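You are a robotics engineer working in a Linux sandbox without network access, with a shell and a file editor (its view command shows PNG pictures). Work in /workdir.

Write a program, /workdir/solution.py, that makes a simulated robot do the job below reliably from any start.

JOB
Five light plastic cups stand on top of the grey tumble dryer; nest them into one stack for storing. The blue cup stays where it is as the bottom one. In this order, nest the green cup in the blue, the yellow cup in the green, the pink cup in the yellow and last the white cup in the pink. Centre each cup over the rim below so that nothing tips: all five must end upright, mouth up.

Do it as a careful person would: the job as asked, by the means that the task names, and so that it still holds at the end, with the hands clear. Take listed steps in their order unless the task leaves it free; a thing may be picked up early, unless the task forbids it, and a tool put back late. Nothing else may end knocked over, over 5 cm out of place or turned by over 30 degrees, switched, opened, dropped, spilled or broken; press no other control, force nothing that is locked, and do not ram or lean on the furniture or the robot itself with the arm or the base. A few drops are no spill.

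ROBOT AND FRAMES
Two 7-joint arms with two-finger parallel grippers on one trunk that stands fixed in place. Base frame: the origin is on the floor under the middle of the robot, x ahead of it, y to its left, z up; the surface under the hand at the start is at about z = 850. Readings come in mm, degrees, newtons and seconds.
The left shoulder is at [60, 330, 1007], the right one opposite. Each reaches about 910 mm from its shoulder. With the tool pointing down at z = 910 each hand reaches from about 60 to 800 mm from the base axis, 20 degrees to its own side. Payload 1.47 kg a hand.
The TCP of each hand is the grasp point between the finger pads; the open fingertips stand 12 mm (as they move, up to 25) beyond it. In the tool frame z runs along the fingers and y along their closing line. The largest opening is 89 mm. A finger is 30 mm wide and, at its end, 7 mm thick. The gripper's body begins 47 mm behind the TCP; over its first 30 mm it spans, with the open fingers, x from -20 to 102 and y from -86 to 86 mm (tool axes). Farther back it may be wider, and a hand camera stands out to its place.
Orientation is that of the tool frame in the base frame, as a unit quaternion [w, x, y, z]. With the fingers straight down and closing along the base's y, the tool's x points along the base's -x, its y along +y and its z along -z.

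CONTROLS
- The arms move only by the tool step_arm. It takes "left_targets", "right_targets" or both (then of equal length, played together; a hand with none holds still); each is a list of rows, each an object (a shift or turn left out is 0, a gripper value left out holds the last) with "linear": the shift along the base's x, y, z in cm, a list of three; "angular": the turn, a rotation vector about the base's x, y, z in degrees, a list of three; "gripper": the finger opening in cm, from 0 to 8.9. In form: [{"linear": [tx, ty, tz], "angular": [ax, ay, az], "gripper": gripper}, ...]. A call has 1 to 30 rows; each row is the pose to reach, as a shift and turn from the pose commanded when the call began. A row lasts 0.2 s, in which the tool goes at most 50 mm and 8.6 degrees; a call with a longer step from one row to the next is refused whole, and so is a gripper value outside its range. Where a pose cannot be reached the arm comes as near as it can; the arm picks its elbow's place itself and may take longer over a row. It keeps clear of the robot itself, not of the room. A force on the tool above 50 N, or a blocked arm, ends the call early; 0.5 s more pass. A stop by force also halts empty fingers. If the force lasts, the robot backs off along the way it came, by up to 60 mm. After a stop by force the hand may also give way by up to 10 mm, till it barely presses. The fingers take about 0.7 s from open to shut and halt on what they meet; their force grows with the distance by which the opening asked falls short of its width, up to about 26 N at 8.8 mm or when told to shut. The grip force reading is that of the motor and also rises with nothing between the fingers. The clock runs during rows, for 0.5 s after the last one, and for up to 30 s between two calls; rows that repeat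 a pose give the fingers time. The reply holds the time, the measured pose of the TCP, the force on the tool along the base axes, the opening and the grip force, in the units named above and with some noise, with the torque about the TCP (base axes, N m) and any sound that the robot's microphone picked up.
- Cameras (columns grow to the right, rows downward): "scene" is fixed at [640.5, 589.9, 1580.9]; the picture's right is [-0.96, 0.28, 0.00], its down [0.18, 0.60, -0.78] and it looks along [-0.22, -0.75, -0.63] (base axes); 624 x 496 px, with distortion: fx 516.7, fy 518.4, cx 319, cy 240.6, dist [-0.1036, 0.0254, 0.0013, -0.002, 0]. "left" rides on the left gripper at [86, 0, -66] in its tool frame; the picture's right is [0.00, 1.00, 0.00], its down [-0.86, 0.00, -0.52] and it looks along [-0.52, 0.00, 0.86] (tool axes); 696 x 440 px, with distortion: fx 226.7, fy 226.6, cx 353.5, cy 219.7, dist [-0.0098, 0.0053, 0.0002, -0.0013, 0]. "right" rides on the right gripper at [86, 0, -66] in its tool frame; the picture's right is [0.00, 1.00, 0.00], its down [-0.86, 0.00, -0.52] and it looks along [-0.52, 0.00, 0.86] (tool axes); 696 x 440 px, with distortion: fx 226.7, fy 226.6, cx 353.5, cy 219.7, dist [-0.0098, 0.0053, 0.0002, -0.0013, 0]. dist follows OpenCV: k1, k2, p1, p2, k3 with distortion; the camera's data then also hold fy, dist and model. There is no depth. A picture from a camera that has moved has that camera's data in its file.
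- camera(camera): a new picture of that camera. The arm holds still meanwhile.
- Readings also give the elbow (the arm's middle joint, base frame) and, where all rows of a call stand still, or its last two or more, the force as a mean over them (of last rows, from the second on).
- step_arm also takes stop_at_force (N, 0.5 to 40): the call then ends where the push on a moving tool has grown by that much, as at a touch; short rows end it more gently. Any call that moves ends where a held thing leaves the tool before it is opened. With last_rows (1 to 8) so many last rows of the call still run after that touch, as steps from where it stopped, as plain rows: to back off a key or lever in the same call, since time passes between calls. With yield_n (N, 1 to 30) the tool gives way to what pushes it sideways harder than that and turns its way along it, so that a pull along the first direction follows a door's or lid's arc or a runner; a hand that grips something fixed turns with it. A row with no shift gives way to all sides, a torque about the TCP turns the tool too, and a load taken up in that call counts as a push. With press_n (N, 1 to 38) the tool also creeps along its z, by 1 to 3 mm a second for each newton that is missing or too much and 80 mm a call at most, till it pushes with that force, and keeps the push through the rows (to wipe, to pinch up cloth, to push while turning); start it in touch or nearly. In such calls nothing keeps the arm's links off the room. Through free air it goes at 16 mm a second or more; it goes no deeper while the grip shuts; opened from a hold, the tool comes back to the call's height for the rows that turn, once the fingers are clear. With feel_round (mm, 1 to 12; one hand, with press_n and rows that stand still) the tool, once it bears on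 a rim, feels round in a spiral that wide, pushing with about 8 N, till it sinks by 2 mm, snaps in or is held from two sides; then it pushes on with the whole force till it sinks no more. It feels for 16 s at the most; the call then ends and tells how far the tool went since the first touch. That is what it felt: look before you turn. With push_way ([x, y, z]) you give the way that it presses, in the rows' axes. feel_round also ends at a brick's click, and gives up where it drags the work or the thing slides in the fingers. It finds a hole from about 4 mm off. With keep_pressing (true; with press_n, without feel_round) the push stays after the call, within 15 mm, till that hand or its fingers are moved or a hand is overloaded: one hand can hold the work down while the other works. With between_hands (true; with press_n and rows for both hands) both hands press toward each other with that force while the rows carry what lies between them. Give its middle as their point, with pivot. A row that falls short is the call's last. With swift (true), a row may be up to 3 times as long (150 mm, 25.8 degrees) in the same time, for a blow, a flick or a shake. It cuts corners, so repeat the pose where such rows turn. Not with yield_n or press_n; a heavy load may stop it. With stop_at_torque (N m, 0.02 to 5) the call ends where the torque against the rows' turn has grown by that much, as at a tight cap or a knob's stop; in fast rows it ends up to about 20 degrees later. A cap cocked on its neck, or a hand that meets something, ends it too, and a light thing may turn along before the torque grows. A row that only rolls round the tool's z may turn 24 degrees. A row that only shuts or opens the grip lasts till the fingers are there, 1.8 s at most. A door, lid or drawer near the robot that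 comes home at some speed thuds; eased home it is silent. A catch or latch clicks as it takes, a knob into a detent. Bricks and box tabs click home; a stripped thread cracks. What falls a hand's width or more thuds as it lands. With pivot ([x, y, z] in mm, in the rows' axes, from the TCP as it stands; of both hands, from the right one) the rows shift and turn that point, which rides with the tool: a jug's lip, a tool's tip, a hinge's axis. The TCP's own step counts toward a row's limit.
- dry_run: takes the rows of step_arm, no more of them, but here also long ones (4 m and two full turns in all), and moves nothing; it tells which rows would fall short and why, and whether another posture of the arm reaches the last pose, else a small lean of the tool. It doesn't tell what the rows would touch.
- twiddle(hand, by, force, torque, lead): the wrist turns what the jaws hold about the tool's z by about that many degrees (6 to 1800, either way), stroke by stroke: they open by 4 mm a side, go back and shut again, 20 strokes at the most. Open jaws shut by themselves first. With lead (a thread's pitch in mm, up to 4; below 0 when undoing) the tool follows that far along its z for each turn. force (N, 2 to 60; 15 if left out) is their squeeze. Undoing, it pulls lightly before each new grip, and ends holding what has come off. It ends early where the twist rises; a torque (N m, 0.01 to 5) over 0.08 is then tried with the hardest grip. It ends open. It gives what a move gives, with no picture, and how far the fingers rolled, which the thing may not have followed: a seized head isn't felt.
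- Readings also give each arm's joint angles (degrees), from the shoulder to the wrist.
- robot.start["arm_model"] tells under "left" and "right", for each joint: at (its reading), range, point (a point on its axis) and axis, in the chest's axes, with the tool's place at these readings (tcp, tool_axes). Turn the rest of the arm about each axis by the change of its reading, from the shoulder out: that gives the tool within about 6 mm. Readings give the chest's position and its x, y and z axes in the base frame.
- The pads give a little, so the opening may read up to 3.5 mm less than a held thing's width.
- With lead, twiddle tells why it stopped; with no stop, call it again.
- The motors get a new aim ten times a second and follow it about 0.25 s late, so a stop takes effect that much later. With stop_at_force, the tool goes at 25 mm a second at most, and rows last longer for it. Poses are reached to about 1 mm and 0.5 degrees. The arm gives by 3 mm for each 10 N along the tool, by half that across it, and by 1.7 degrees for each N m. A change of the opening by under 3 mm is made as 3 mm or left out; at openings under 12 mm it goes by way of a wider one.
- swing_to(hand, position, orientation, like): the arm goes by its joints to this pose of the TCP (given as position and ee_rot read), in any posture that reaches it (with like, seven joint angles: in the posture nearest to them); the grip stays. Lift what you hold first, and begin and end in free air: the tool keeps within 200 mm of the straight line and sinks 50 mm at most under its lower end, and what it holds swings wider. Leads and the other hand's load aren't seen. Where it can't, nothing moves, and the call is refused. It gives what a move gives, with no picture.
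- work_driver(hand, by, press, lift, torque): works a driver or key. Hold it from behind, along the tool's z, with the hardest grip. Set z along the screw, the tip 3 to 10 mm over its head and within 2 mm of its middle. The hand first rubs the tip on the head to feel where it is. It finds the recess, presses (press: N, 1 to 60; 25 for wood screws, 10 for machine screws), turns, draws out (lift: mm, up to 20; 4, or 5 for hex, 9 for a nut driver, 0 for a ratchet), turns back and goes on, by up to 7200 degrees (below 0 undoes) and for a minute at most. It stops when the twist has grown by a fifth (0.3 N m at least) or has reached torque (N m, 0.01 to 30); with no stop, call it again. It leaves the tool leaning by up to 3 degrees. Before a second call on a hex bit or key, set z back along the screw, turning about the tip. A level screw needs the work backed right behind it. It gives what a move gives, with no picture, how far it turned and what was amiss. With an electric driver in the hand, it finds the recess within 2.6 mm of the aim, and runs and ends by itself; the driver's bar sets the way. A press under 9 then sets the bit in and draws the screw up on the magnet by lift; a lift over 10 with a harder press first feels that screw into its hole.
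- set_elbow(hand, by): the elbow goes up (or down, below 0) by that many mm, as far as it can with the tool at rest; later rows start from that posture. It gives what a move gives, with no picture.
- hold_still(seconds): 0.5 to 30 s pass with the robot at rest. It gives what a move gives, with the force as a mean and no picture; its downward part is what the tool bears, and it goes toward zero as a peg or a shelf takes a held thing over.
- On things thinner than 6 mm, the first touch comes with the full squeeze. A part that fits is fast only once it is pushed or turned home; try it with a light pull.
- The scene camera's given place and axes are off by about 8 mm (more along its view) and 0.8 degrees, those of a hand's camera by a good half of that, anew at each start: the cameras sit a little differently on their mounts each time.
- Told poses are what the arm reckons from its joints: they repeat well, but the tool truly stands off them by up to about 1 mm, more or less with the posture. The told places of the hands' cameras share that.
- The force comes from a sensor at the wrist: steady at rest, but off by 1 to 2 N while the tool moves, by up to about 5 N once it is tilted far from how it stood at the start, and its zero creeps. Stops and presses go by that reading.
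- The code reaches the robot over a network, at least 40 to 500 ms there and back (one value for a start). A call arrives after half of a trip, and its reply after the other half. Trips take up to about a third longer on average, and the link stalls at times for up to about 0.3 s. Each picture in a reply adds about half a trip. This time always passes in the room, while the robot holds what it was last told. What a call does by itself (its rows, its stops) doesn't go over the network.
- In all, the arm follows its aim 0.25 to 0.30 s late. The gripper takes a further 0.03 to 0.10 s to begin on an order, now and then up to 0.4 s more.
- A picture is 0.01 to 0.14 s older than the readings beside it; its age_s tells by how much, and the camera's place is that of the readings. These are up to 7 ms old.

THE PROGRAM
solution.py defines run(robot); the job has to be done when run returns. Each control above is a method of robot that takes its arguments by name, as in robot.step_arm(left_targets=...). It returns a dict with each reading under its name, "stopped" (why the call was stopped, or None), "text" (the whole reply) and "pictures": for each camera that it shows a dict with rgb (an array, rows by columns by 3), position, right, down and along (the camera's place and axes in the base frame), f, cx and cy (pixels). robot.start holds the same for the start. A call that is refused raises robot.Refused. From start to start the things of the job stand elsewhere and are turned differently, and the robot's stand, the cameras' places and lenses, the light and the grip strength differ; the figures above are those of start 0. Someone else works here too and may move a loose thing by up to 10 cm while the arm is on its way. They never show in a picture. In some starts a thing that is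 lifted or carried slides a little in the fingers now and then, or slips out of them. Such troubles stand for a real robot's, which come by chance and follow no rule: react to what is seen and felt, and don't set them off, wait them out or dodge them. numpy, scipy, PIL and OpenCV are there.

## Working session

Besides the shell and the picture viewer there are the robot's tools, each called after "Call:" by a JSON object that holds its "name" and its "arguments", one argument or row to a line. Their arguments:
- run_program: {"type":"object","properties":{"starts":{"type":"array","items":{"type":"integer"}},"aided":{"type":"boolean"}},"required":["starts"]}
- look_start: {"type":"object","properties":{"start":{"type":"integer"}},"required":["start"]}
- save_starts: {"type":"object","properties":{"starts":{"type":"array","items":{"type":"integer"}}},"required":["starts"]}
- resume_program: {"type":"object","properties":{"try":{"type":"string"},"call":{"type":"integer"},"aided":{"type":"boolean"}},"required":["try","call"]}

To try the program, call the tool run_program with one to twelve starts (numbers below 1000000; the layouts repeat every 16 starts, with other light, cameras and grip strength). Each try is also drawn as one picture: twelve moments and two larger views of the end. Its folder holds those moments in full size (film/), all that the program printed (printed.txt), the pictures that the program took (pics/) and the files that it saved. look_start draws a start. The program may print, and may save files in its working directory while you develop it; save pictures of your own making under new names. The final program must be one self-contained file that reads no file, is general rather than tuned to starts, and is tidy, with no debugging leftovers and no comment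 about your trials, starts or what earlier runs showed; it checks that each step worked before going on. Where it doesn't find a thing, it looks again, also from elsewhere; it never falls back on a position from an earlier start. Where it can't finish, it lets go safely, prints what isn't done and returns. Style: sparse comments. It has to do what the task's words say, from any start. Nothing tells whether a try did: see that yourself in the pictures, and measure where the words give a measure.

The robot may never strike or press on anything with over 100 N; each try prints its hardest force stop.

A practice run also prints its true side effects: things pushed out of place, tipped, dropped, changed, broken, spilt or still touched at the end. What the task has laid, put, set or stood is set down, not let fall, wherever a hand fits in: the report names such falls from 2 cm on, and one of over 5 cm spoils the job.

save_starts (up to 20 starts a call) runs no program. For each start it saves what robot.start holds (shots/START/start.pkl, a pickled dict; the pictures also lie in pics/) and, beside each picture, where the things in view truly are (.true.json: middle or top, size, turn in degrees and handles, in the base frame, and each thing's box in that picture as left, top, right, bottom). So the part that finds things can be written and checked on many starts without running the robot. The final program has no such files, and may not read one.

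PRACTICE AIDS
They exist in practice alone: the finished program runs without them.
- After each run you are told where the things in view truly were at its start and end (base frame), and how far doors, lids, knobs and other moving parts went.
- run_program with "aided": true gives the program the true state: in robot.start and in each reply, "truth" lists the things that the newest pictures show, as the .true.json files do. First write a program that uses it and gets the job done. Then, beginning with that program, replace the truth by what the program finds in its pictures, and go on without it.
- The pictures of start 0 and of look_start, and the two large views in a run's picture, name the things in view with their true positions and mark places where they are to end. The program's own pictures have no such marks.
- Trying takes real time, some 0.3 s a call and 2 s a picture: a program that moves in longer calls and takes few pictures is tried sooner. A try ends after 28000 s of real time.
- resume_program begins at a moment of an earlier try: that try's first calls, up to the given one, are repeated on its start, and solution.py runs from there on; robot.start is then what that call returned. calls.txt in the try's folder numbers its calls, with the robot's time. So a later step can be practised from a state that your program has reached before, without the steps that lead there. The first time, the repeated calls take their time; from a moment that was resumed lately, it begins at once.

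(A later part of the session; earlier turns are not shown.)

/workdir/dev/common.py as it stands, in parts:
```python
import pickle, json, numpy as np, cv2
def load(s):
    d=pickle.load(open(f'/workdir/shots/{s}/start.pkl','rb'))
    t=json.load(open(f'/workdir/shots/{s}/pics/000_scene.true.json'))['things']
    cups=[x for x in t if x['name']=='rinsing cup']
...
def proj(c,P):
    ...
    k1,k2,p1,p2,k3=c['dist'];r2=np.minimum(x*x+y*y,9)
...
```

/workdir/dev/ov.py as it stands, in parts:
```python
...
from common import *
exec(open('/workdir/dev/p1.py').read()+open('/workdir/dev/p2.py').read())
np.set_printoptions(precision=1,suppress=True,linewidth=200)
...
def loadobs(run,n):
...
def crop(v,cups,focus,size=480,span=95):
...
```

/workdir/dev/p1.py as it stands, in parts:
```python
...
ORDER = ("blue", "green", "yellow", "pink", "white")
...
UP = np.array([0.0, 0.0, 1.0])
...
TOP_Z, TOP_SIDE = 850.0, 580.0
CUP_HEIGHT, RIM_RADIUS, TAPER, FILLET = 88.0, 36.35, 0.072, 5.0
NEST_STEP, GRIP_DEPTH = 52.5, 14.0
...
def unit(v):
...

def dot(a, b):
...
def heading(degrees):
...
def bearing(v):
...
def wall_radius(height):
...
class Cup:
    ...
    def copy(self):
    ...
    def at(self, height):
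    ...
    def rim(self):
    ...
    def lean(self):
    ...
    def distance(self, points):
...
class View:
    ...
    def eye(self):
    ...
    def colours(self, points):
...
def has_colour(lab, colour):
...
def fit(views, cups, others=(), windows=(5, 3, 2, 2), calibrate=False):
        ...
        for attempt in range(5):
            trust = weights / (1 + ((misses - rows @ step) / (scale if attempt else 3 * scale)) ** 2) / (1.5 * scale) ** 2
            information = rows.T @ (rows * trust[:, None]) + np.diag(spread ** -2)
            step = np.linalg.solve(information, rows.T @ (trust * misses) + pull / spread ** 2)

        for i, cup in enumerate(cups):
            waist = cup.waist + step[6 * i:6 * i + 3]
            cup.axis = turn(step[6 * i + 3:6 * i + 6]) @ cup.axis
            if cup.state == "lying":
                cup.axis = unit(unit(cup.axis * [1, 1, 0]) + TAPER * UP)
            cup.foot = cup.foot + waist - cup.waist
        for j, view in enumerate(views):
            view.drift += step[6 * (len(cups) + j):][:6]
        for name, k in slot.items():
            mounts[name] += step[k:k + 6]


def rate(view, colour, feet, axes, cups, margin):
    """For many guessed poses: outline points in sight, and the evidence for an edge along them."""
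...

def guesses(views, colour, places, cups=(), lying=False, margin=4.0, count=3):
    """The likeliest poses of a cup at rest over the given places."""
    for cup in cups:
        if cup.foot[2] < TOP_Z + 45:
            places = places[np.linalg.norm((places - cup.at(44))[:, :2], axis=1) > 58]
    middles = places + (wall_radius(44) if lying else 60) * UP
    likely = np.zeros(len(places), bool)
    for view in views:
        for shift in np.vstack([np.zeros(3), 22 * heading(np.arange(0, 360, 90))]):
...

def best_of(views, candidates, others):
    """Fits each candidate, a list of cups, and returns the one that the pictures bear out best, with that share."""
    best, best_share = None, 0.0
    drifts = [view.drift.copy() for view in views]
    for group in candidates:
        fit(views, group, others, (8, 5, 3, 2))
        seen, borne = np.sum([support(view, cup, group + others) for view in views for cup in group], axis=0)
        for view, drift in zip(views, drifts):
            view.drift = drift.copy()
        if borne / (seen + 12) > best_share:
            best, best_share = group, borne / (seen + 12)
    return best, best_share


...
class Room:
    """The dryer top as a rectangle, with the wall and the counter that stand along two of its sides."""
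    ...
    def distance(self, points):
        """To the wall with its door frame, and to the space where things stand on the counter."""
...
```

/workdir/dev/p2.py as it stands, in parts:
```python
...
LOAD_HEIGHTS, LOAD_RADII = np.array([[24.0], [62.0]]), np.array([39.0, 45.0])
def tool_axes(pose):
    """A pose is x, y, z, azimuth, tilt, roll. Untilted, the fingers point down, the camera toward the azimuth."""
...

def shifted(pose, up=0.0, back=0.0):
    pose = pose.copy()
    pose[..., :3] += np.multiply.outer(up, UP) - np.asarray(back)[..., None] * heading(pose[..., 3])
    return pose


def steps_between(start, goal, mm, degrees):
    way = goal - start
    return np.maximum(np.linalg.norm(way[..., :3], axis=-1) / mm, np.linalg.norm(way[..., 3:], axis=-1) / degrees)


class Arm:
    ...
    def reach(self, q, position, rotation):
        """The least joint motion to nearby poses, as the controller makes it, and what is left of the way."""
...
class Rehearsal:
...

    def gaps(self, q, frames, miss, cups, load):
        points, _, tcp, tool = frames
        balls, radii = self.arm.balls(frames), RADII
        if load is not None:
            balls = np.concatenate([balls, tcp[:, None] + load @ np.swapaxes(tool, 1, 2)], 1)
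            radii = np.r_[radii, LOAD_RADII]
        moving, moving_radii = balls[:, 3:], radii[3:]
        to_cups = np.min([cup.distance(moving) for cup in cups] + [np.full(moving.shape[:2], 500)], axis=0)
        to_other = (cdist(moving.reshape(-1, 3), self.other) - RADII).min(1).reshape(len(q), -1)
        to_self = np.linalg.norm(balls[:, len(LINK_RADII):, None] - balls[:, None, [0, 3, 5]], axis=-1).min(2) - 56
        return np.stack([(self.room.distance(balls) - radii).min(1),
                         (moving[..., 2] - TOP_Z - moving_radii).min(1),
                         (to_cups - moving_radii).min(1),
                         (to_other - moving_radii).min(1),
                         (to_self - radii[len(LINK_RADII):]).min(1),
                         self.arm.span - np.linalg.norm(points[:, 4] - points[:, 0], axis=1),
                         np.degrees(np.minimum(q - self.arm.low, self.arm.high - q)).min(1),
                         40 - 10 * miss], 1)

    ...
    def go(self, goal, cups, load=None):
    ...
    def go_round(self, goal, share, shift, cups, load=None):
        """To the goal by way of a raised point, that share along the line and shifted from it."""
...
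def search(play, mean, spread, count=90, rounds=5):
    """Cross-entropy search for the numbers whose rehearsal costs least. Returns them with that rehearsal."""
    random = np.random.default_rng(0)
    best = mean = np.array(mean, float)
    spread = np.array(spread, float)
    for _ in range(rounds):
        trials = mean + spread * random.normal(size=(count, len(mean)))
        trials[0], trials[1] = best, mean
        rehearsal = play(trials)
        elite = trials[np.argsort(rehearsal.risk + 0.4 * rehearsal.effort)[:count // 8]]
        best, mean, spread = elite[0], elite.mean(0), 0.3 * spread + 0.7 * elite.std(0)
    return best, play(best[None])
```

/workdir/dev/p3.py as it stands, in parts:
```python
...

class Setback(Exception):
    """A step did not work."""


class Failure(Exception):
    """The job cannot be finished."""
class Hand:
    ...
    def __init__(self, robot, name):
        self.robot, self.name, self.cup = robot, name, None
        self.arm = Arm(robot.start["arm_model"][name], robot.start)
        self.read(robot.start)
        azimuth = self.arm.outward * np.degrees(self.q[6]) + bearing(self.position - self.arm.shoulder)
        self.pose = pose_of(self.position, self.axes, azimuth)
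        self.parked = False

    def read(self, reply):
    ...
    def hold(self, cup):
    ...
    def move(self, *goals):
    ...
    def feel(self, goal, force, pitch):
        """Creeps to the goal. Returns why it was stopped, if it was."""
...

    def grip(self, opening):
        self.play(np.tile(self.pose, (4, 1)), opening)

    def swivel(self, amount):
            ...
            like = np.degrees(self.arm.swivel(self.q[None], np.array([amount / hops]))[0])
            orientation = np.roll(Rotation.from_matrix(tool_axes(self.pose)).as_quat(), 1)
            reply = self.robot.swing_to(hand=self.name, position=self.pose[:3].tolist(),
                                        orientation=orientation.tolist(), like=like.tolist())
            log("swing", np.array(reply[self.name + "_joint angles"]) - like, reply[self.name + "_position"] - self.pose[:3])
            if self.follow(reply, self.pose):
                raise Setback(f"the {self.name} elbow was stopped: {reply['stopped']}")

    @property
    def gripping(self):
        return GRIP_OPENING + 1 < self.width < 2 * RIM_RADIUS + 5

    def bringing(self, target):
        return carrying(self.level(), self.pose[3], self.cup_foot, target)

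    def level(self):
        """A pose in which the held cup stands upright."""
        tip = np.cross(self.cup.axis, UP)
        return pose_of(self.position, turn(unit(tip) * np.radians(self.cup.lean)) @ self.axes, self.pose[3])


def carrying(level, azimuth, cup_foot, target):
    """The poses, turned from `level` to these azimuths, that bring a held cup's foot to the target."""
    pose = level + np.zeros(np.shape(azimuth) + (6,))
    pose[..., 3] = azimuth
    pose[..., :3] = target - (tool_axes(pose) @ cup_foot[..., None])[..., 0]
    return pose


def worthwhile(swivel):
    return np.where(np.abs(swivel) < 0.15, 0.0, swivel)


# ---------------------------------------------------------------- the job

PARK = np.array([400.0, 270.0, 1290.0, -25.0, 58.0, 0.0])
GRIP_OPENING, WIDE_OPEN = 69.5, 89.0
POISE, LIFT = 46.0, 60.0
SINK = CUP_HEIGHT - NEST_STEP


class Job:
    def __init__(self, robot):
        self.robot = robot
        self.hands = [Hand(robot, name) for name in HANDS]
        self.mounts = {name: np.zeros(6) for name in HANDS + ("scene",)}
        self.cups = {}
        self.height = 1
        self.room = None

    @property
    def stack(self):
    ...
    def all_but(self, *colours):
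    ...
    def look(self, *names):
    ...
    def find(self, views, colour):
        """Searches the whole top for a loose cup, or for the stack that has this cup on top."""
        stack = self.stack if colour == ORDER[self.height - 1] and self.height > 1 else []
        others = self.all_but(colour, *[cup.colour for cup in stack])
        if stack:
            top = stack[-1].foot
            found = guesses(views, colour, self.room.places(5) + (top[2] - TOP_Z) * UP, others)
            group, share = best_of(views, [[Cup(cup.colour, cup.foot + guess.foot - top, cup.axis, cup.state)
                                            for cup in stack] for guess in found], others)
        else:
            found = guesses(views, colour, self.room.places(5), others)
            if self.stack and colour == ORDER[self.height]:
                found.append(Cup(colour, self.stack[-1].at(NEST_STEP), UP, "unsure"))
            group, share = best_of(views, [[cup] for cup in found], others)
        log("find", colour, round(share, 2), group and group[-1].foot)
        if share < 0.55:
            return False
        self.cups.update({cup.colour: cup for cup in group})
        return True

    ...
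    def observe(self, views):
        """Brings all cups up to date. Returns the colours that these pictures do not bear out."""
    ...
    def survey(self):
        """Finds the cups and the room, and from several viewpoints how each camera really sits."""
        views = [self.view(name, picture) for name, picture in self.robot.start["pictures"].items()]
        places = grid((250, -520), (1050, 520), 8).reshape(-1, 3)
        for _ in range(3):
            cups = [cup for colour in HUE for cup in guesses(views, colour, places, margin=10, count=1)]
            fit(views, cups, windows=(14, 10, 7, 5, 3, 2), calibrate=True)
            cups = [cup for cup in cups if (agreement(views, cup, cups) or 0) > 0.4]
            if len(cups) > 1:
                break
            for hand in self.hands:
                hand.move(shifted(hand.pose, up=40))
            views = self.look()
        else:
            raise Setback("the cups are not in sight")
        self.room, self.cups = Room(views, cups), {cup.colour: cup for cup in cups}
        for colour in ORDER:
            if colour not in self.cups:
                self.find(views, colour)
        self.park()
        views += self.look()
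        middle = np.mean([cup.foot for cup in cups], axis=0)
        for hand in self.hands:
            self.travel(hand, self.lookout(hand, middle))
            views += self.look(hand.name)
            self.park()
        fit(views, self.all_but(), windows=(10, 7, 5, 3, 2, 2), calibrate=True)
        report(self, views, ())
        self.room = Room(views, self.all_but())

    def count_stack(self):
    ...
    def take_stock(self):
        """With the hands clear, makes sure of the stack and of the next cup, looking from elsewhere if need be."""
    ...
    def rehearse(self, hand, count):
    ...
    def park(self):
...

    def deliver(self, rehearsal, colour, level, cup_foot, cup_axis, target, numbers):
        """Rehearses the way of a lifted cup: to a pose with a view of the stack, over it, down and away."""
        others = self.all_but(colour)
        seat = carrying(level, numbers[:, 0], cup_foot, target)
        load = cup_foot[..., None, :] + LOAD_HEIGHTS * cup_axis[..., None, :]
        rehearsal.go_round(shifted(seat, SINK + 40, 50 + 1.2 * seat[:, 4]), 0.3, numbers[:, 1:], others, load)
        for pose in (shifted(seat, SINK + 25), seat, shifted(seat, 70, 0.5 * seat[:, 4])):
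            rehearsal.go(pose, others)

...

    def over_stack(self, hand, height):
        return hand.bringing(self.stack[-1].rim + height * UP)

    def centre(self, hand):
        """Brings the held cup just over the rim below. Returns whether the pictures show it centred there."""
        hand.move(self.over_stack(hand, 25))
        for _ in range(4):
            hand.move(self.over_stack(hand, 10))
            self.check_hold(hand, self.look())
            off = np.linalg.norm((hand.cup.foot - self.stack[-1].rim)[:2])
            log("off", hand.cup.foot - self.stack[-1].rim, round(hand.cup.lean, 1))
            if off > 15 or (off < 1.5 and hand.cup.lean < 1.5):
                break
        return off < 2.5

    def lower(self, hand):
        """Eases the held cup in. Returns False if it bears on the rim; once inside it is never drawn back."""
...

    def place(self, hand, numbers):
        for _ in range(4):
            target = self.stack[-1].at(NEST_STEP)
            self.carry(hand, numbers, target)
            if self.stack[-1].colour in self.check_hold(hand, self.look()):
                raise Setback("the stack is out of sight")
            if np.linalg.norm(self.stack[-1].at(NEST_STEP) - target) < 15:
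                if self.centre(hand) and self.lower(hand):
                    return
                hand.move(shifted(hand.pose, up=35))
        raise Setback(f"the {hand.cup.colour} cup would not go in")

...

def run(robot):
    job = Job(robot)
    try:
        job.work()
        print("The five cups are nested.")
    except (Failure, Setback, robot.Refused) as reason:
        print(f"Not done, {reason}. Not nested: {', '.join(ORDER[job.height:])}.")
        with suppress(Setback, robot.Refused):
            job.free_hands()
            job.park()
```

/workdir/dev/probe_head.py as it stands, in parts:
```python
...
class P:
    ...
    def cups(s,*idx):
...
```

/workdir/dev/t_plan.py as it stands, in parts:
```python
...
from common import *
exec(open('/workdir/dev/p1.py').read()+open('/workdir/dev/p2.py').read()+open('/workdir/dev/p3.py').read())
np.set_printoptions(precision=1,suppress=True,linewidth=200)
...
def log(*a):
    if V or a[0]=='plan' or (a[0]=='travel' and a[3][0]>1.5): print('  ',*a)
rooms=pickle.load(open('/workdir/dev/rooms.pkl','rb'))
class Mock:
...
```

View /workdir/runs/008_start5/film.png

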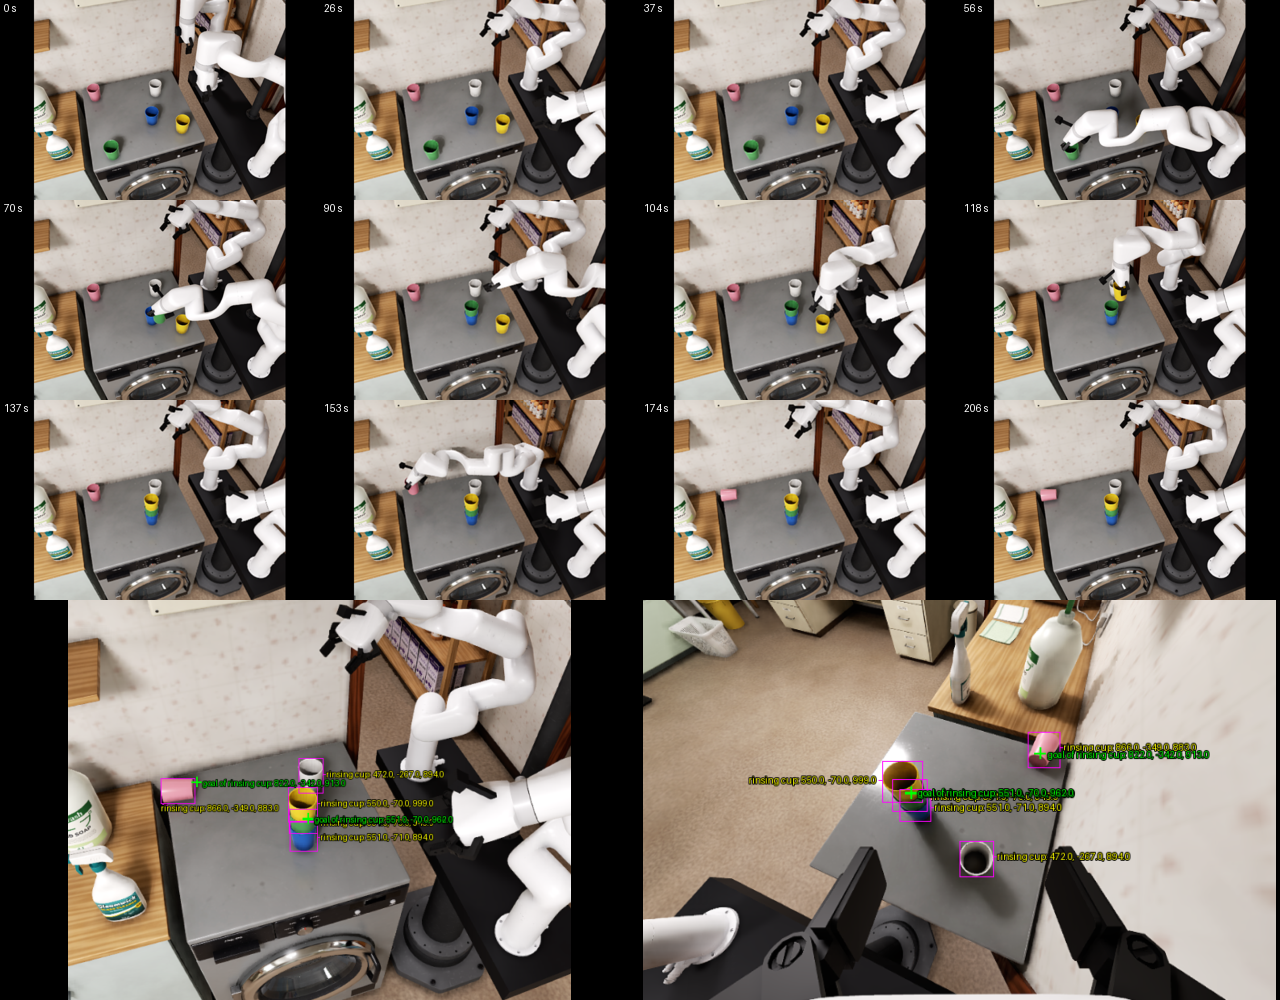

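```bash
cd /workdir && python3 - <<'E'
s=open('dev/p1.py').read()
i=s.index("def guesses(");j=s.index("def best_of(")
s=s[:i]+'''def guesses(views, colour, places, cups=(), fallen=False, margin=4.0, count=3):
    """The likeliest poses of a cup at rest over the given places: standing, or else on its side or mouth."""
    for cup in cups:
        if cup.state != "held":
            places = places[cup.distance(places + 40 * UP) > 20]
    likely = np.zeros(len(places), bool)
    for view in views:
        for shift in np.vstack([np.zeros(3), 22 * heading(np.arange(0, 360, 90))]):
            lab, inside = view.colours(places + shift + (35 if fallen else 60) * UP)
            likely |= inside & has_colour(lab, colour)
    places = places[likely]
    if fallen:
        ways = np.vstack([unit(heading(np.arange(0, 360, 20)) + TAPER * UP), -UP])
        rests = np.where(ways[:, 2:] > 0, wall_radius(44), 44) * UP - 44 * ways
    else:
        ways, rests = UP[None], np.zeros((1, 3))
    feet, axes = (places[:, None] + rests).reshape(-1, 3), np.tile(ways, (len(places), 1))
    score = np.zeros(len(feet))
    for k in range(0, len(feet), 3000):
        part = slice(k, k + 3000)
        seen, evidence = np.sum([rate(view, colour, feet[part], axes[part], cups, margin) for view in views], axis=0)
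        score[part] = evidence / (seen + 6)
    found = []
    while len(found) < count and len(score) and score.max() > 0.1:
        k = np.argmax(score)
        found.append(Cup(colour, feet[k], axes[k], "lying" if abs(axes[k, 2]) < 0.5 else "standing"))
        score[np.linalg.norm(feet - feet[k], axis=1) < (35 if fallen else 20)] = 0
    return found


'''+s[j:]
s=s.replace('''            if cup.state == "lying":
                cup.axis = unit(unit(cup.axis * [1, 1, 0]) + TAPER * UP)
''','''            if cup.state == "lying":
                cup.axis = unit(unit(cup.axis * [1, 1, 0]) + TAPER * UP)
''')
open('dev/p1.py','w').write(s)
E
cat > /tmp/t.py <<'E'
exec(open('/workdir/dev/ov.py').read().split("if __name__")[0])
for n in (21,22,26):
    V,C,d=loadobs('8.5',n); room=Room.__new__(Room); room.__dict__=d['room']
    t0=time.time()
    G=guesses(V,'pink',room.places(8),C,True,5,6); t1=time.time()
    for g in G:
        a=g.copy(); b,sh=best_of(V,[[g]],C); print(n,a.at(44),bearing(a.axis).round(),'->',g.at(44),bearing(g.axis).round(),g.lean.round(),round(sh,2))
    print(t1-t0,time.time()-t1,[t for t in d['truth'] if t['tilt']>20])
    g,sh=best_of(V,[[g] for g in G],C)
t0=time.time(); G=guesses(V,'white',room.places(8),[c for c in C if c.colour!='white'],True,5,6); print(time.time()-t0,[(x.at(44),round(best_of(V,[[x]],[c for c in C if c.colour!='white'])[1],2),x.lean.round()) for x in G])
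cv2.imwrite('/tmp/v.png',np.hstack([crop(v,C+g,g[0].at(44),400) for v in V]))
E
python3 /tmp/t.py
```

```text
21 [ 870.1 -350.1  883.2] 0.0 -> [ 866.1 -347.4  883.2] -9.0 86.0 0.9
21 [ 870.1 -350.1  883.2] 160.0 -> [ 872.8 -349.7  883.2] 165.0 86.0 0.59
21 [ 870.1 -334.1  883.2] -40.0 -> [ 866.1 -347.4  883.2] -9.0 86.0 0.9
21 [ 870.1 -342.1  883.2] -160.0 -> [ 873.2 -346.8  883.2] 176.0 86.0 0.62
21 [ 862.1 -350.1  894. ] -180.0 -> [ 862.  -351.3  894. ] -130.0 180.0 0.38
21 [ 862.1 -366.1  883.2] 120.0 -> [ 873.8 -353.9  883.1] 156.0 86.0 0.56
0.6990153789520264 0.09134745597839355 [{'name': 'rinsing cup', 'centre': [866.0, -349.0, 883.0], 'size': [74.0, 72.0, 88.0], 'yaw': 83.0, 'tilt': 87, 'foot_top_z': [832.0, 934.0]}]
22 [ 870.1 -350.1  883.2] 0.0 -> [ 865.5 -347.3  883.2] -8.0 86.0 0.92
22 [ 870.1 -350.1  883.2] 160.0 -> [ 872.  -349.2  883.1] 164.0 86.0 0.58
22 [ 870.1 -334.1  883.2] -40.0 -> [ 865.6 -347.3  883.2] -8.0 86.0 0.91
22 [ 862.1 -350.1  894. ] -180.0 -> [ 861.8 -351.7  894. ] -119.0 180.0 0.4
22 [ 870.1 -342.1  883.2] -160.0 -> [ 872.6 -346.7  883.2] 179.0 86.0 0.6
22 [ 862.1 -366.1  883.2] 120.0 -> [ 874.  -356.4  883.1] 154.0 86.0 0.49
0.7389011383056641 0.12802934646606445 [{'name': 'rinsing cup', 'centre': [866.0, -349.0, 883.0], 'size': [74.0, 72.0, 88.0], 'yaw': 83.0, 'tilt': 87, 'foot_top_z': [832.0, 934.0]}]
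26 [ 870.1 -350.1  883.2] 0.0 -> [ 865.7 -347.8  883.2] -8.0 86.0 0.9
26 [ 870.1 -350.1  883.2] 160.0 -> [ 872.3 -349.7  883.1] 164.0 86.0 0.61
26 [ 862.1 -350.1  894. ] -180.0 -> [ 862.5 -349.9  894. ] -160.0 180.0 0.43
26 [ 870.1 -334.1  883.2] -40.0 -> [ 865.7 -347.9  883.2] -8.0 86.0 0.9
26 [ 870.1 -342.1  883.2] -160.0 -> [ 873.8 -347.3  883.2] 175.0 86.0 0.63
26 [ 862.1 -366.1  883.2] 120.0 -> [ 872.7 -352.1  883.1] 160.0 86.0 0.63
0.8663880825042725 0.11765646934509277 [{'name': 'rinsing cup', 'centre': [866.0, -349.0, 883.0], 'size': [74.0, 72.0, 88.0], 'yaw': 83.0, 'tilt': 87, 'foot_top_z': [832.0, 934.0]}]
12.690345764160156 [(array([ 470.1, -270.1,  894. ]), np.float64(0.63), np.float64(180.0)), (array([ 470.1, -278.1,  883.2]), np.float64(0.43), np.float64(86.0)), (array([ 470.1, -294.1,  883.2]), np.float64(0.3), np.float64(86.0)), (array([ 494.1, -270.1,  883.2]), np.float64(0.32), np.float64(86.0)), (array([ 494.1, -254.1,  883.2]), np.float64(0.27), np.float64(86.0)), (array([ 454.1, -270.1,  883.2]), np.float64(0.28), np.float64(86.0))]
```

View /tmp/v.png

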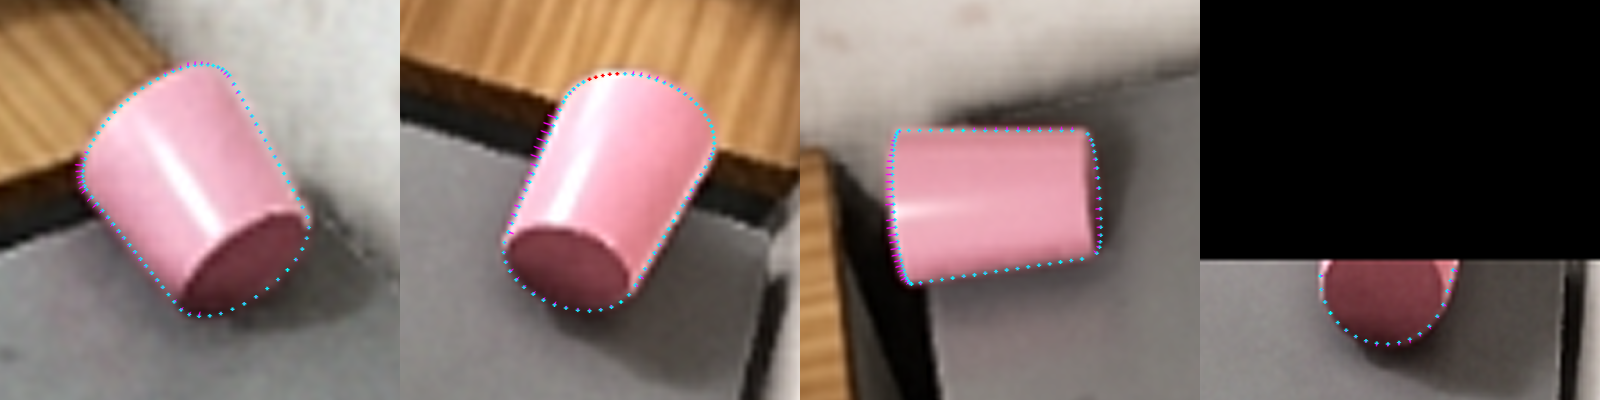

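```bash
cd /workdir && python3 - <<'E'
s=open('dev/p2.py').read()
i=s.index("def shifted(");j=s.index("def steps_between(")
s=s[:i]+'''def shifted(pose, up=0.0, back=0.0):
    """Moved within the plane that parts the fingers."""
    forward, closing = heading(pose[..., 3]), tool_axes(pose)[..., 1]
    pose = pose.copy()
    pose[..., :3] += np.asarray(up)[..., None] * np.cross(closing, forward) - np.asarray(back)[..., None] * forward
    return pose


'''+s[j:]
open('dev/p2.py','w').write(s)

s=open('dev/p3.py').read()
i=s.index("    @property\n    def gripping");j=s.index("def worthwhile(")
s=s[:i]+'''    @property
    def gripping(self):
        return self.opening + 0.8 < self.width < 2 * RIM_RADIUS + 5

    def bringing(self, target, lean=0.0):
        return carrying(self.cup_foot, self.cup_axis, self.pose[3], target, lean)


def grasping(cup, angles):
    """The poses with these angles that put the pads on the cup, as near its rim as the palm allows."""
    pose = np.concatenate([np.zeros_like(angles), angles], -1)
    slant = np.degrees(np.arccos(np.clip(-tool_axes(pose)[..., 2] @ cup.axis, -1, 1)))
    pose[..., :3] = cup.at(np.interp(slant, [90, 115], [CUP_HEIGHT - GRIP_DEPTH, 28])[..., None])
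    return pose


def carrying(cup_foot, cup_axis, azimuth, target, lean=0.0):
    """The poses at these azimuths that bring a held cup's foot to the target, its mouth leaning forward so far."""
    pose = np.zeros(np.shape(azimuth) + (6,))
    pose[..., 3] = azimuth
    pose[..., 4] = np.degrees(np.arctan2(cup_axis[..., 0], -cup_axis[..., 2])) - lean
    pose[..., 5] = -np.degrees(np.arcsin(cup_axis[..., 1]))
    pose[..., :3] = target - (tool_axes(pose) @ cup_foot[..., None])[..., 0]
    return pose


def withdrawal(pose):
    return shifted(pose, LIFT), shifted(pose, LIFT + 20, 0.5 * pose[..., 4])


'''+s[j:]
s=s.replace('''    def grip(self, opening):
''','''    def grip(self, opening):
        self.opening = opening
''')
s=s.replace("self.robot, self.name, self.cup = robot, name, None","self.robot, self.name, self.cup, self.opening = robot, name, None, WIDE_OPEN")
s=s.replace('''PARK = np.array([400.0, 270.0, 1290.0, -25.0, 58.0, 0.0])
GRIP_OPENING, WIDE_OPEN = 69.5, 89.0
POISE, LIFT = 46.0, 60.0
SINK = CUP_HEIGHT - NEST_STEP


''','')
s=s.replace('''class Setback(''','''PARK = np.array([400.0, 270.0, 1290.0, -25.0, 58.0, 0.0])
WIDE_OPEN, SQUEEZE, LIFT = 89.0, 3.5, 60.0
SINK = CUP_HEIGHT - NEST_STEP
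LYING = 90 - np.degrees(TAPER)


class Setback(''')
s=s.replace('''            group, share = best_of(views, [[cup] for cup in found], others)
''','''            group, share = best_of(views, [[cup] for cup in found], others)
            if share < 0.75 and self.surveyed:
                found += guesses(views, colour, self.room.places(8), others, fallen=True, margin=5, count=6)
                group, share = best_of(views, [[cup] for cup in found], others)
''')
s=s.replace("        self.room = None\n","        self.room, self.surveyed = None, False\n")
s=s.replace("        self.room = Room(views, self.all_but())\n","        self.room, self.surveyed = Room(views, self.all_but()), True\n")
i=s.index("    def deliver(");j=s.index("    def over_stack(")
s=s[:i]+'''    def goal(self, aim, cup_axis, numbers):
        """Where the foot is to go, and the lean there, to nest a cup or to stand or lay it on the top."""
        if aim == "nest":
            return self.stack[-1].at(NEST_STEP), 0.0
        place = self.room.centre + numbers[..., 4:6] @ np.eye(3)[:2]
        return (place, 0.0) if aim == "stand" else (place + wall_radius(0) * UP, LYING * np.sign(cup_axis[..., 0]))

    def deliver(self, rehearsal, colour, cup_foot, cup_axis, aim, numbers):
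        """Rehearses a lifted cup's way to a pose with a view of its goal, then down and away.
        The numbers are the final azimuth, the shift of the way's bend and a place on the top."""
        others = self.all_but(colour)
        target, lean = self.goal(aim, cup_axis, numbers)
        seat = carrying(cup_foot, cup_axis, numbers[:, 0], target, lean)
        near = shifted(seat, SINK + 40, 50 + 1.2 * np.abs(seat[:, 4])) if aim == "nest" else shifted(seat, LIFT + 20)
        load = cup_foot[..., None, :] + LOAD_HEIGHTS * cup_axis[..., None, :]
        rehearsal.go_round(near, 0.3, numbers[:, 1:4], others, load)
        for pose in (shifted(seat, LIFT), seat, withdrawal(seat)[1]):
            rehearsal.go(pose, others)
        if aim == "nest":
            return
        middle = target + 44 * (tool_axes(seat) @ cup_axis[..., None])[..., 0]
        gaps = np.array([other.distance(middle) - 15 for other in others] + [self.room.inside(middle)])
        rehearsal.risk += np.sum((np.maximum(100 - gaps, 0) / 15) ** 2, axis=0)
        rehearsal.margin = np.minimum(rehearsal.margin, gaps.min(0) - 45)
        if aim == "stand":
            home, slack = (self.home, 5) if colour == ORDER[0] else (HANDY, 120)
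            rehearsal.risk += np.sum(((target - home) / slack) ** 2, axis=1)
            return
        regrasp = np.column_stack([target + (middle - target) * (CUP_HEIGHT - GRIP_DEPTH) / 44, seat[:, 3:]])
        regrasp[:, 4] = np.where(lean > 0, -26, 56)
        for pose in (shifted(regrasp, 100), regrasp, shifted(regrasp, LIFT)):
            rehearsal.go(pose, others)

    def approach(self, cup, angles):
        """Hover, poise and grasp poses."""
        grasp = grasping(cup, angles)
        poise = 32 + max(cup.foot[2], cup.rim[2], TOP_Z + 2 * RIM_RADIUS) - grasp[..., 2]
        return shifted(grasp, poise + 55, 0.5 * angles[..., 1]), shifted(grasp, poise), grasp

    def plan_with(self, hand, cup, aim, azimuth):
        """Searches elbow swing, bend of the way in, grasp angles and delivery together."""
        others, lying = self.all_but(cup.colour), cup.state == "lying"

        def play(numbers):
            numbers[:, 4:7] = np.clip(numbers[:, 4:7], [-400, -50 * lying, -16], [400, 72, 16])
            hover, poise, grasp = self.approach(cup, numbers[:, 4:7])
            rehearsal = self.rehearse(hand, len(numbers))
            rehearsal.swivel(worthwhile(numbers[:, 0]), self.all_but())
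            rehearsal.go_round(hover, 0.6, numbers[:, 1:4], self.all_but())
            for pose in (poise, grasp, shifted(grasp, LIFT)):
                rehearsal.go(pose, others)
            axes = tool_axes(grasp)
            cup_foot = ((cup.foot - grasp[:, None, :3]) @ axes)[:, 0]
            self.deliver(rehearsal, cup.colour, cup_foot, cup.axis @ axes, aim, numbers[:, 7:])
            rehearsal.risk += 0.02 * np.abs(numbers[:, 5]) + (numbers[:, 6] / 10) ** 2
            return rehearsal

        target = self.stack[-1].foot if aim == "nest" else self.room.centre + 0.4 * (HANDY - self.room.centre)
        to_cup, to_target = cup.foot - hand.arm.shoulder, target - hand.arm.shoulder
        far = max(np.linalg.norm(to_cup[:2]), np.linalg.norm(to_target[:2]) + 25 * self.height)
        tilt = np.clip((far - 560) / 4.5, 15, 62)
        if aim == "stand" and lying:
            tilt = -26 if heading(azimuth) @ cup.axis > 0 else 50
        loose = aim != "nest"
        mean = np.r_[0, 0, 0, 0, azimuth, tilt, 0, bearing(to_target), 0, 0, 0, (target - self.room.centre)[:2]]
        spread = np.r_[0.35, 40, 40, 40, 18 * (not lying), 12, 7 * lying, 18 + 25 * loose, 40, 40, 40, [80 * loose] * 2]
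        numbers, rehearsal = search(play, mean, spread)
        if -60 < rehearsal.margin[0] < (8 if loose else 15):
            numbers, rehearsal = search(play, numbers, 1.2 * spread, 150, 7)
        log("plan", cup.colour, hand.name, aim, numbers, rehearsal.risk, rehearsal.last[0].round(), rehearsal.effort)
        return numbers, rehearsal

    def plan(self, cup, aims):
        """The first of the aims that a hand can reach, with the best hand and numbers for it."""
        for aim in aims:
            plans = []
            for hand in self.hands:
                to_cup = cup.foot - hand.arm.shoulder
                turns = (bearing(cup.axis) - bearing(to_cup) + np.array([180, 0])) % 360 - 180
                for azimuth in bearing(to_cup) + (turns if cup.state == "lying" else np.zeros(1)):
                    if np.linalg.norm(to_cup[:2]) < 920:
                        plans.append((hand, *self.plan_with(hand, cup, aim, azimuth)))
            plans = [plan for plan in plans if plan[2].margin[0] > 0]
            if plans:
                return aim, *min(plans, key=lambda plan: plan[2].cost[0])
        raise Setback(f"neither hand has a free way with the {cup.colour} cup")

    # ---- handling

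    def pick(self, colour, aims):
        planned = self.cups[colour].copy()
        aim, hand, numbers, rehearsal = self.plan(planned, aims)
        hand.swivel(worthwhile(numbers[0]))
        hand.move(*[pose[0] for pose in rehearsal.path[:2]])
        for cameras in ((hand.name, "scene"), (hand.name,)):
            missing, cup = self.observe(self.look(*cameras)), self.cups[colour]
            if colour in missing or np.linalg.norm([cup.foot - planned.foot, cup.rim - planned.rim], axis=1).max() > 15:
                raise Setback(f"the {colour} cup has moved")
            veer = np.degrees(np.cross(planned.axis, cup.axis)[2])
            _, poise, grasp = self.approach(cup, numbers[4:7] + [veer, 0, 0])
            rehearsal = self.rehearse(hand, 1)
            for pose in (poise, grasp):
                rehearsal.go(pose, self.all_but(colour))
            if rehearsal.margin[0] < -3:
                raise Setback(f"the way to the {colour} cup is no longer free")
            hand.move(poise)
        if hand.feel(grasp, 4, 5):
            raise Setback(f"the fingers met something on the way down to the {colour} cup")
        hand.grip(2 * wall_radius(min(dot(grasp[:3] - cup.foot, cup.axis) + 17, CUP_HEIGHT)) - SQUEEZE)
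        log("gripped", hand.width, round(hand.opening, 1))
        if not hand.gripping:
            raise Setback(f"the {colour} cup is not between the fingers")
        closing = hand.axes[:, 1]
        cup.foot += dot(hand.position - cup.foot, closing) * closing
        hand.hold(cup)
        hand.move(shifted(grasp, LIFT))
        self.check_hold(hand, self.look(hand.name))
        return hand, aim, numbers[7:]

    def check_hold(self, hand, views):
        missing = self.observe(views)
        if hand.cup.colour in missing or not hand.gripping:
            raise Setback(f"the {hand.cup.colour} cup is no longer seen or felt in the fingers")
        return missing

    def check_grip(self, hand):
        height = -dot(hand.cup_foot, hand.cup_axis)
        if not 58 < height < CUP_HEIGHT + 3 or np.linalg.norm(np.cross(hand.cup_foot, hand.cup_axis)) > 15:
            raise Setback(f"the {hand.cup.colour} cup has slid too far in the fingers")

    def carry(self, hand, aim, numbers):
        def play(trials):
            rehearsal = self.rehearse(hand, len(trials))
            self.deliver(rehearsal, hand.cup.colour, hand.cup_foot, hand.cup_axis, aim, trials)
            return rehearsal

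        rehearsal = play(numbers[None])
        if rehearsal.margin[0] < 15 or aim != "nest":
            numbers, rehearsal = search(play, numbers, np.r_[20, 40, 40, 40, [60 * (aim != "nest")] * 2], 80, 5)
        log("carry", aim, numbers, rehearsal.risk, rehearsal.last[0].round())
        if rehearsal.margin[0] < -3:
            raise Setback(f"there is no free way with the {hand.cup.colour} cup")
        hand.move(*[pose[0] for pose in rehearsal.path[:2]])
        return numbers

'''+s[j:]
s=s.replace('''            self.check_hold(hand, self.look())
            off =''','''            self.check_hold(hand, self.look())
            self.check_grip(hand)
            off =''')
i=s.index("    def place(self");j=s.index("def run(")
s=s[:i]+'''    def nest(self, hand, numbers):
        for _ in range(4):
            self.check_grip(hand)
            planned = self.stack[-1].foot.copy()
            numbers = self.carry(hand, "nest", numbers)
            if self.stack[-1].colour in self.check_hold(hand, self.look()):
                raise Setback("the stack is out of sight")
            if np.linalg.norm(self.stack[-1].foot - planned) < 15:
                if self.centre(hand) and self.lower(hand):
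                    hand.cup.state = "unsure"
                    return self.release(hand)
                hand.move(shifted(hand.pose, 35))
        raise Setback(f"the {hand.cup.colour} cup would not go in")

    def set_down(self, hand, aim, numbers):
        numbers = self.carry(hand, aim, numbers)
        self.observe(self.look())
        target, lean = self.goal(aim, hand.cup_axis, numbers)
        seat = hand.bringing(target, lean)
        hand.move(shifted(seat, LIFT), shifted(seat, 20))
        hand.feel(shifted(seat, -10), 3, 2.5)
        log("set down", hand.cup.foot - target)
        axis = unit(heading(seat[3]) * np.sign(lean) + TAPER * UP)
        self.cups[hand.cup.colour] = Cup(hand.cup.colour, target, axis, "lying" if lean else "standing")
        self.release(hand)

    def release(self, hand):
        hand.cup = None
        hand.grip(WIDE_OPEN)
        hand.move(*withdrawal(hand.pose))

    def free_hands(self):
        for hand in self.hands:
            if hand.cup and hand.gripping:
                aim = "stand" if hand.cup_axis[2] < -0.1 else "lay"
                self.set_down(hand, aim, np.r_[hand.pose[3], 0, 0, 0, (hand.cup.foot - self.room.centre)[:2]])
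            elif hand.cup:
                del self.cups[hand.cup.colour]
                hand.cup = None
                hand.grip(WIDE_OPEN)
            if hand.pose[2] < TOP_Z + CUP_HEIGHT + 25:
                self.release(hand)

    def step(self):
        """Takes stock, then nests the next cup, or first rights it or brings it into better reach."""
        self.free_hands()
        self.take_stock()
        if self.height == len(ORDER):
            return
        cup = self.stack[0] if self.stack[0].lean > 30 else self.cups[ORDER[self.height]]
        if self.stack[0].lean < 30:
            self.home = self.stack[0].foot.copy()
        aims = ("nest", "stand") if cup.lean < 30 else ("stand", "lay") if cup.lean < 150 else ("lay",)
        hand, aim, numbers = self.pick(cup.colour, aims)
        if aim == "nest":
            self.nest(hand, numbers)
        else:
            self.set_down(hand, aim, numbers)

    def work(self):
        self.survey()
        for _ in range(24):
            try:
                self.step()
            except (Setback, self.robot.Refused) as reason:
                log("SETBACK", reason)
                print(f"Trying again: {reason}.")
            if self.height == len(ORDER):
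                return
        raise Failure("too many attempts failed")


'''+s[j:]
s=s.replace("WIDE_OPEN, SQUEEZE, LIFT","HANDY = np.array([480.0, 0.0, TOP_Z])  # both hands reach this place with ease\nWIDE_OPEN, SQUEEZE, LIFT")
s=s.replace("self.room, self.surveyed = None, False","self.room, self.home, self.surveyed = None, HANDY, False")
open('dev/p3.py','w').write(s)

s=open('dev/p2.py').read()
s=s.replace("np.argsort(rehearsal.risk + 0.4 * rehearsal.effort)","np.argsort(rehearsal.cost)")
s=s.replace('''    def gaps(self''','''    @property
    def cost(self):
        return self.risk + 0.4 * self.effort

    def gaps(self''')
open('dev/p2.py','w').write(s)

s=open('dev/t_plan.py').read()
i=s.index("if __name__")
s=s[:i]+'''def simulate(job,c,aims):
    cup=job.cups[c]
    aim,hand,numbers,reh=job.plan(cup,aims)
    hover,poise,grasp=job.approach(cup,numbers[4:7])
    hand.swivel(worthwhile(numbers[0])); hand.move(reh.path[0][0],hover,poise,grasp); hand.hold(cup); hand.move(shifted(grasp,LIFT))
    n=job.carry(hand,aim,numbers[7:])
    target,lean=job.goal(aim,hand.cup_axis,n); seat=hand.bringing(target,lean)
    hand.move(shifted(seat,LIFT),seat)
    cup.state={'nest':'nested','stand':'standing','lay':'lying'}[aim]
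    job.release(hand); job.park()
    return f'{aim}/{hand.name[0]} t{numbers[5]:.0f} r{numbers[6]:.0f} m{reh.margin[0]:.0f} risk{reh.risk[0]:.0f}'
def setup(s):
    r,t=load(s%16)
    m=Mock(r); job=Job(m); job.room=Room.__new__(Room); job.room.__dict__=rooms[s%16]
    job.cups={c:Cup(c,t[c]*[1,1,0]+[0,0,850]) for c in ORDER}
    job.park()
    return job
def aims_for(cup): return ("nest", "stand") if cup.lean < 30 else ("stand", "lay") if cup.lean < 150 else ("lay",)
if __name__=='__main__':
  args=sys.argv[1:]
  if args[0]=='v': V=True; args=args[1:]
  mode=args[0]
  for s in map(int,args[1:]):
    t0=time.time(); rng=np.random.default_rng(s); job=setup(s); out=[]
    try:
      if mode=='job':
        if s>=16:
            c=ORDER[rng.integers(5)]
            while True:
                p=job.cups[c].foot+heading(rng.uniform(0,360))*rng.uniform(50,100)
                if job.room.inside(p)>40 and min(np.linalg.norm(o.foot-p) for o in job.all_but(c))>85: break
            job.cups[c].foot=p; out+=['moved',c,p]
        for c in ORDER[1:]:
            for k in range(3):
                out.append(simulate(job,c,aims_for(job.cups[c])))
                if job.cups[c].state=='nested': break
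            job.height+=1
      else:
        k=3 if mode=='case' else rng.integers(1,5); c=ORDER[k]
        for i in range(1,k): job.cups[ORDER[i]]=Cup(ORDER[i],job.cups['blue'].at(NEST_STEP*i),UP,'nested')
        job.height=k
        while True:
            p=job.cups[c].foot+rng.uniform(0,.4)*(job.cups['blue'].foot-job.cups[c].foot)+heading(rng.uniform(0,360))*rng.uniform(20,110); h=rng.uniform(0,360)
            if mode=='case': p=np.array([866,-348,850.]); h=-8
            ax=unit(heading(h)+TAPER*UP); cup=Cup(c,p+33.2*UP-44*ax,ax,'lying')
            if mode=='inv': cup=Cup(c,p+88*UP,-UP)
            if job.room.inside(p)>40 and min(o.distance(cup.at(np.array([[20],[68]]))).min() for o in job.all_but(c))>40: break
        job.cups[c]=cup; out+=[c,p[:2].round(),round(h)]
        for k in range(4):
            out.append(simulate(job,c,aims_for(job.cups[c])))
            if job.cups[c].state=='nested': break
    except Setback as e: out.append('SETBACK '+str(e))
    print(s,*out,round(time.time()-t0),flush=True)
'''
s=s.replace("if V or a[0]=='plan' or (a[0]=='travel' and a[3][0]>1.5): print('  ',*a)","if V and a[0] in('plan','carry'): print(' '.join(' '.join(map(str,a)).split()))")
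open('dev/t_plan.py','w').write(s)
E
export OMP_NUM_THREADS=1 OPENBLAS_NUM_THREADS=1; python3 dev/t_plan.py v case 5
```

```text
plan pink right stand [ -0.6 20.2 15. -50.3 -8. 12.4 4.6 47.3 -34.1 65.6 -71.8 -173.9 70.4] [65672.6] [ -89. -118. -19. 356. 150. -2. -1. -716.] [10.4]
plan pink right stand [ 0.4 -58.1 -1.9 -25.6 172. -2.4 -8.2 65.9 -17.1 -22.6 -20.7 -122.6 -39.2] [320553.5] [ -81. -41. -60. 228. 137. -1. 4. -2112.] [11.5]
plan pink right lay [ -1.3 -45.8 3.9 -3.1 -8. 31.5 -13.4 27.4 11.7 -17.4 29.6 -301.9 58.7] [135.5] [ 12. 2. 9. 214. 179. 27. 12. 28.] [11.5]
plan pink right lay [ 0.6 -25.9 -15. -55. 172. 0.5 -5.7 65.2 -0.8 50.2 8. 7.3 -83.2] [201249.5] [ -119. 15. 8. 360. 206. -3. 1. -1398.] [12.7]
5 pink [ 866. -348.] -8 SETBACK neither hand has a free way with the pink cup 8
```

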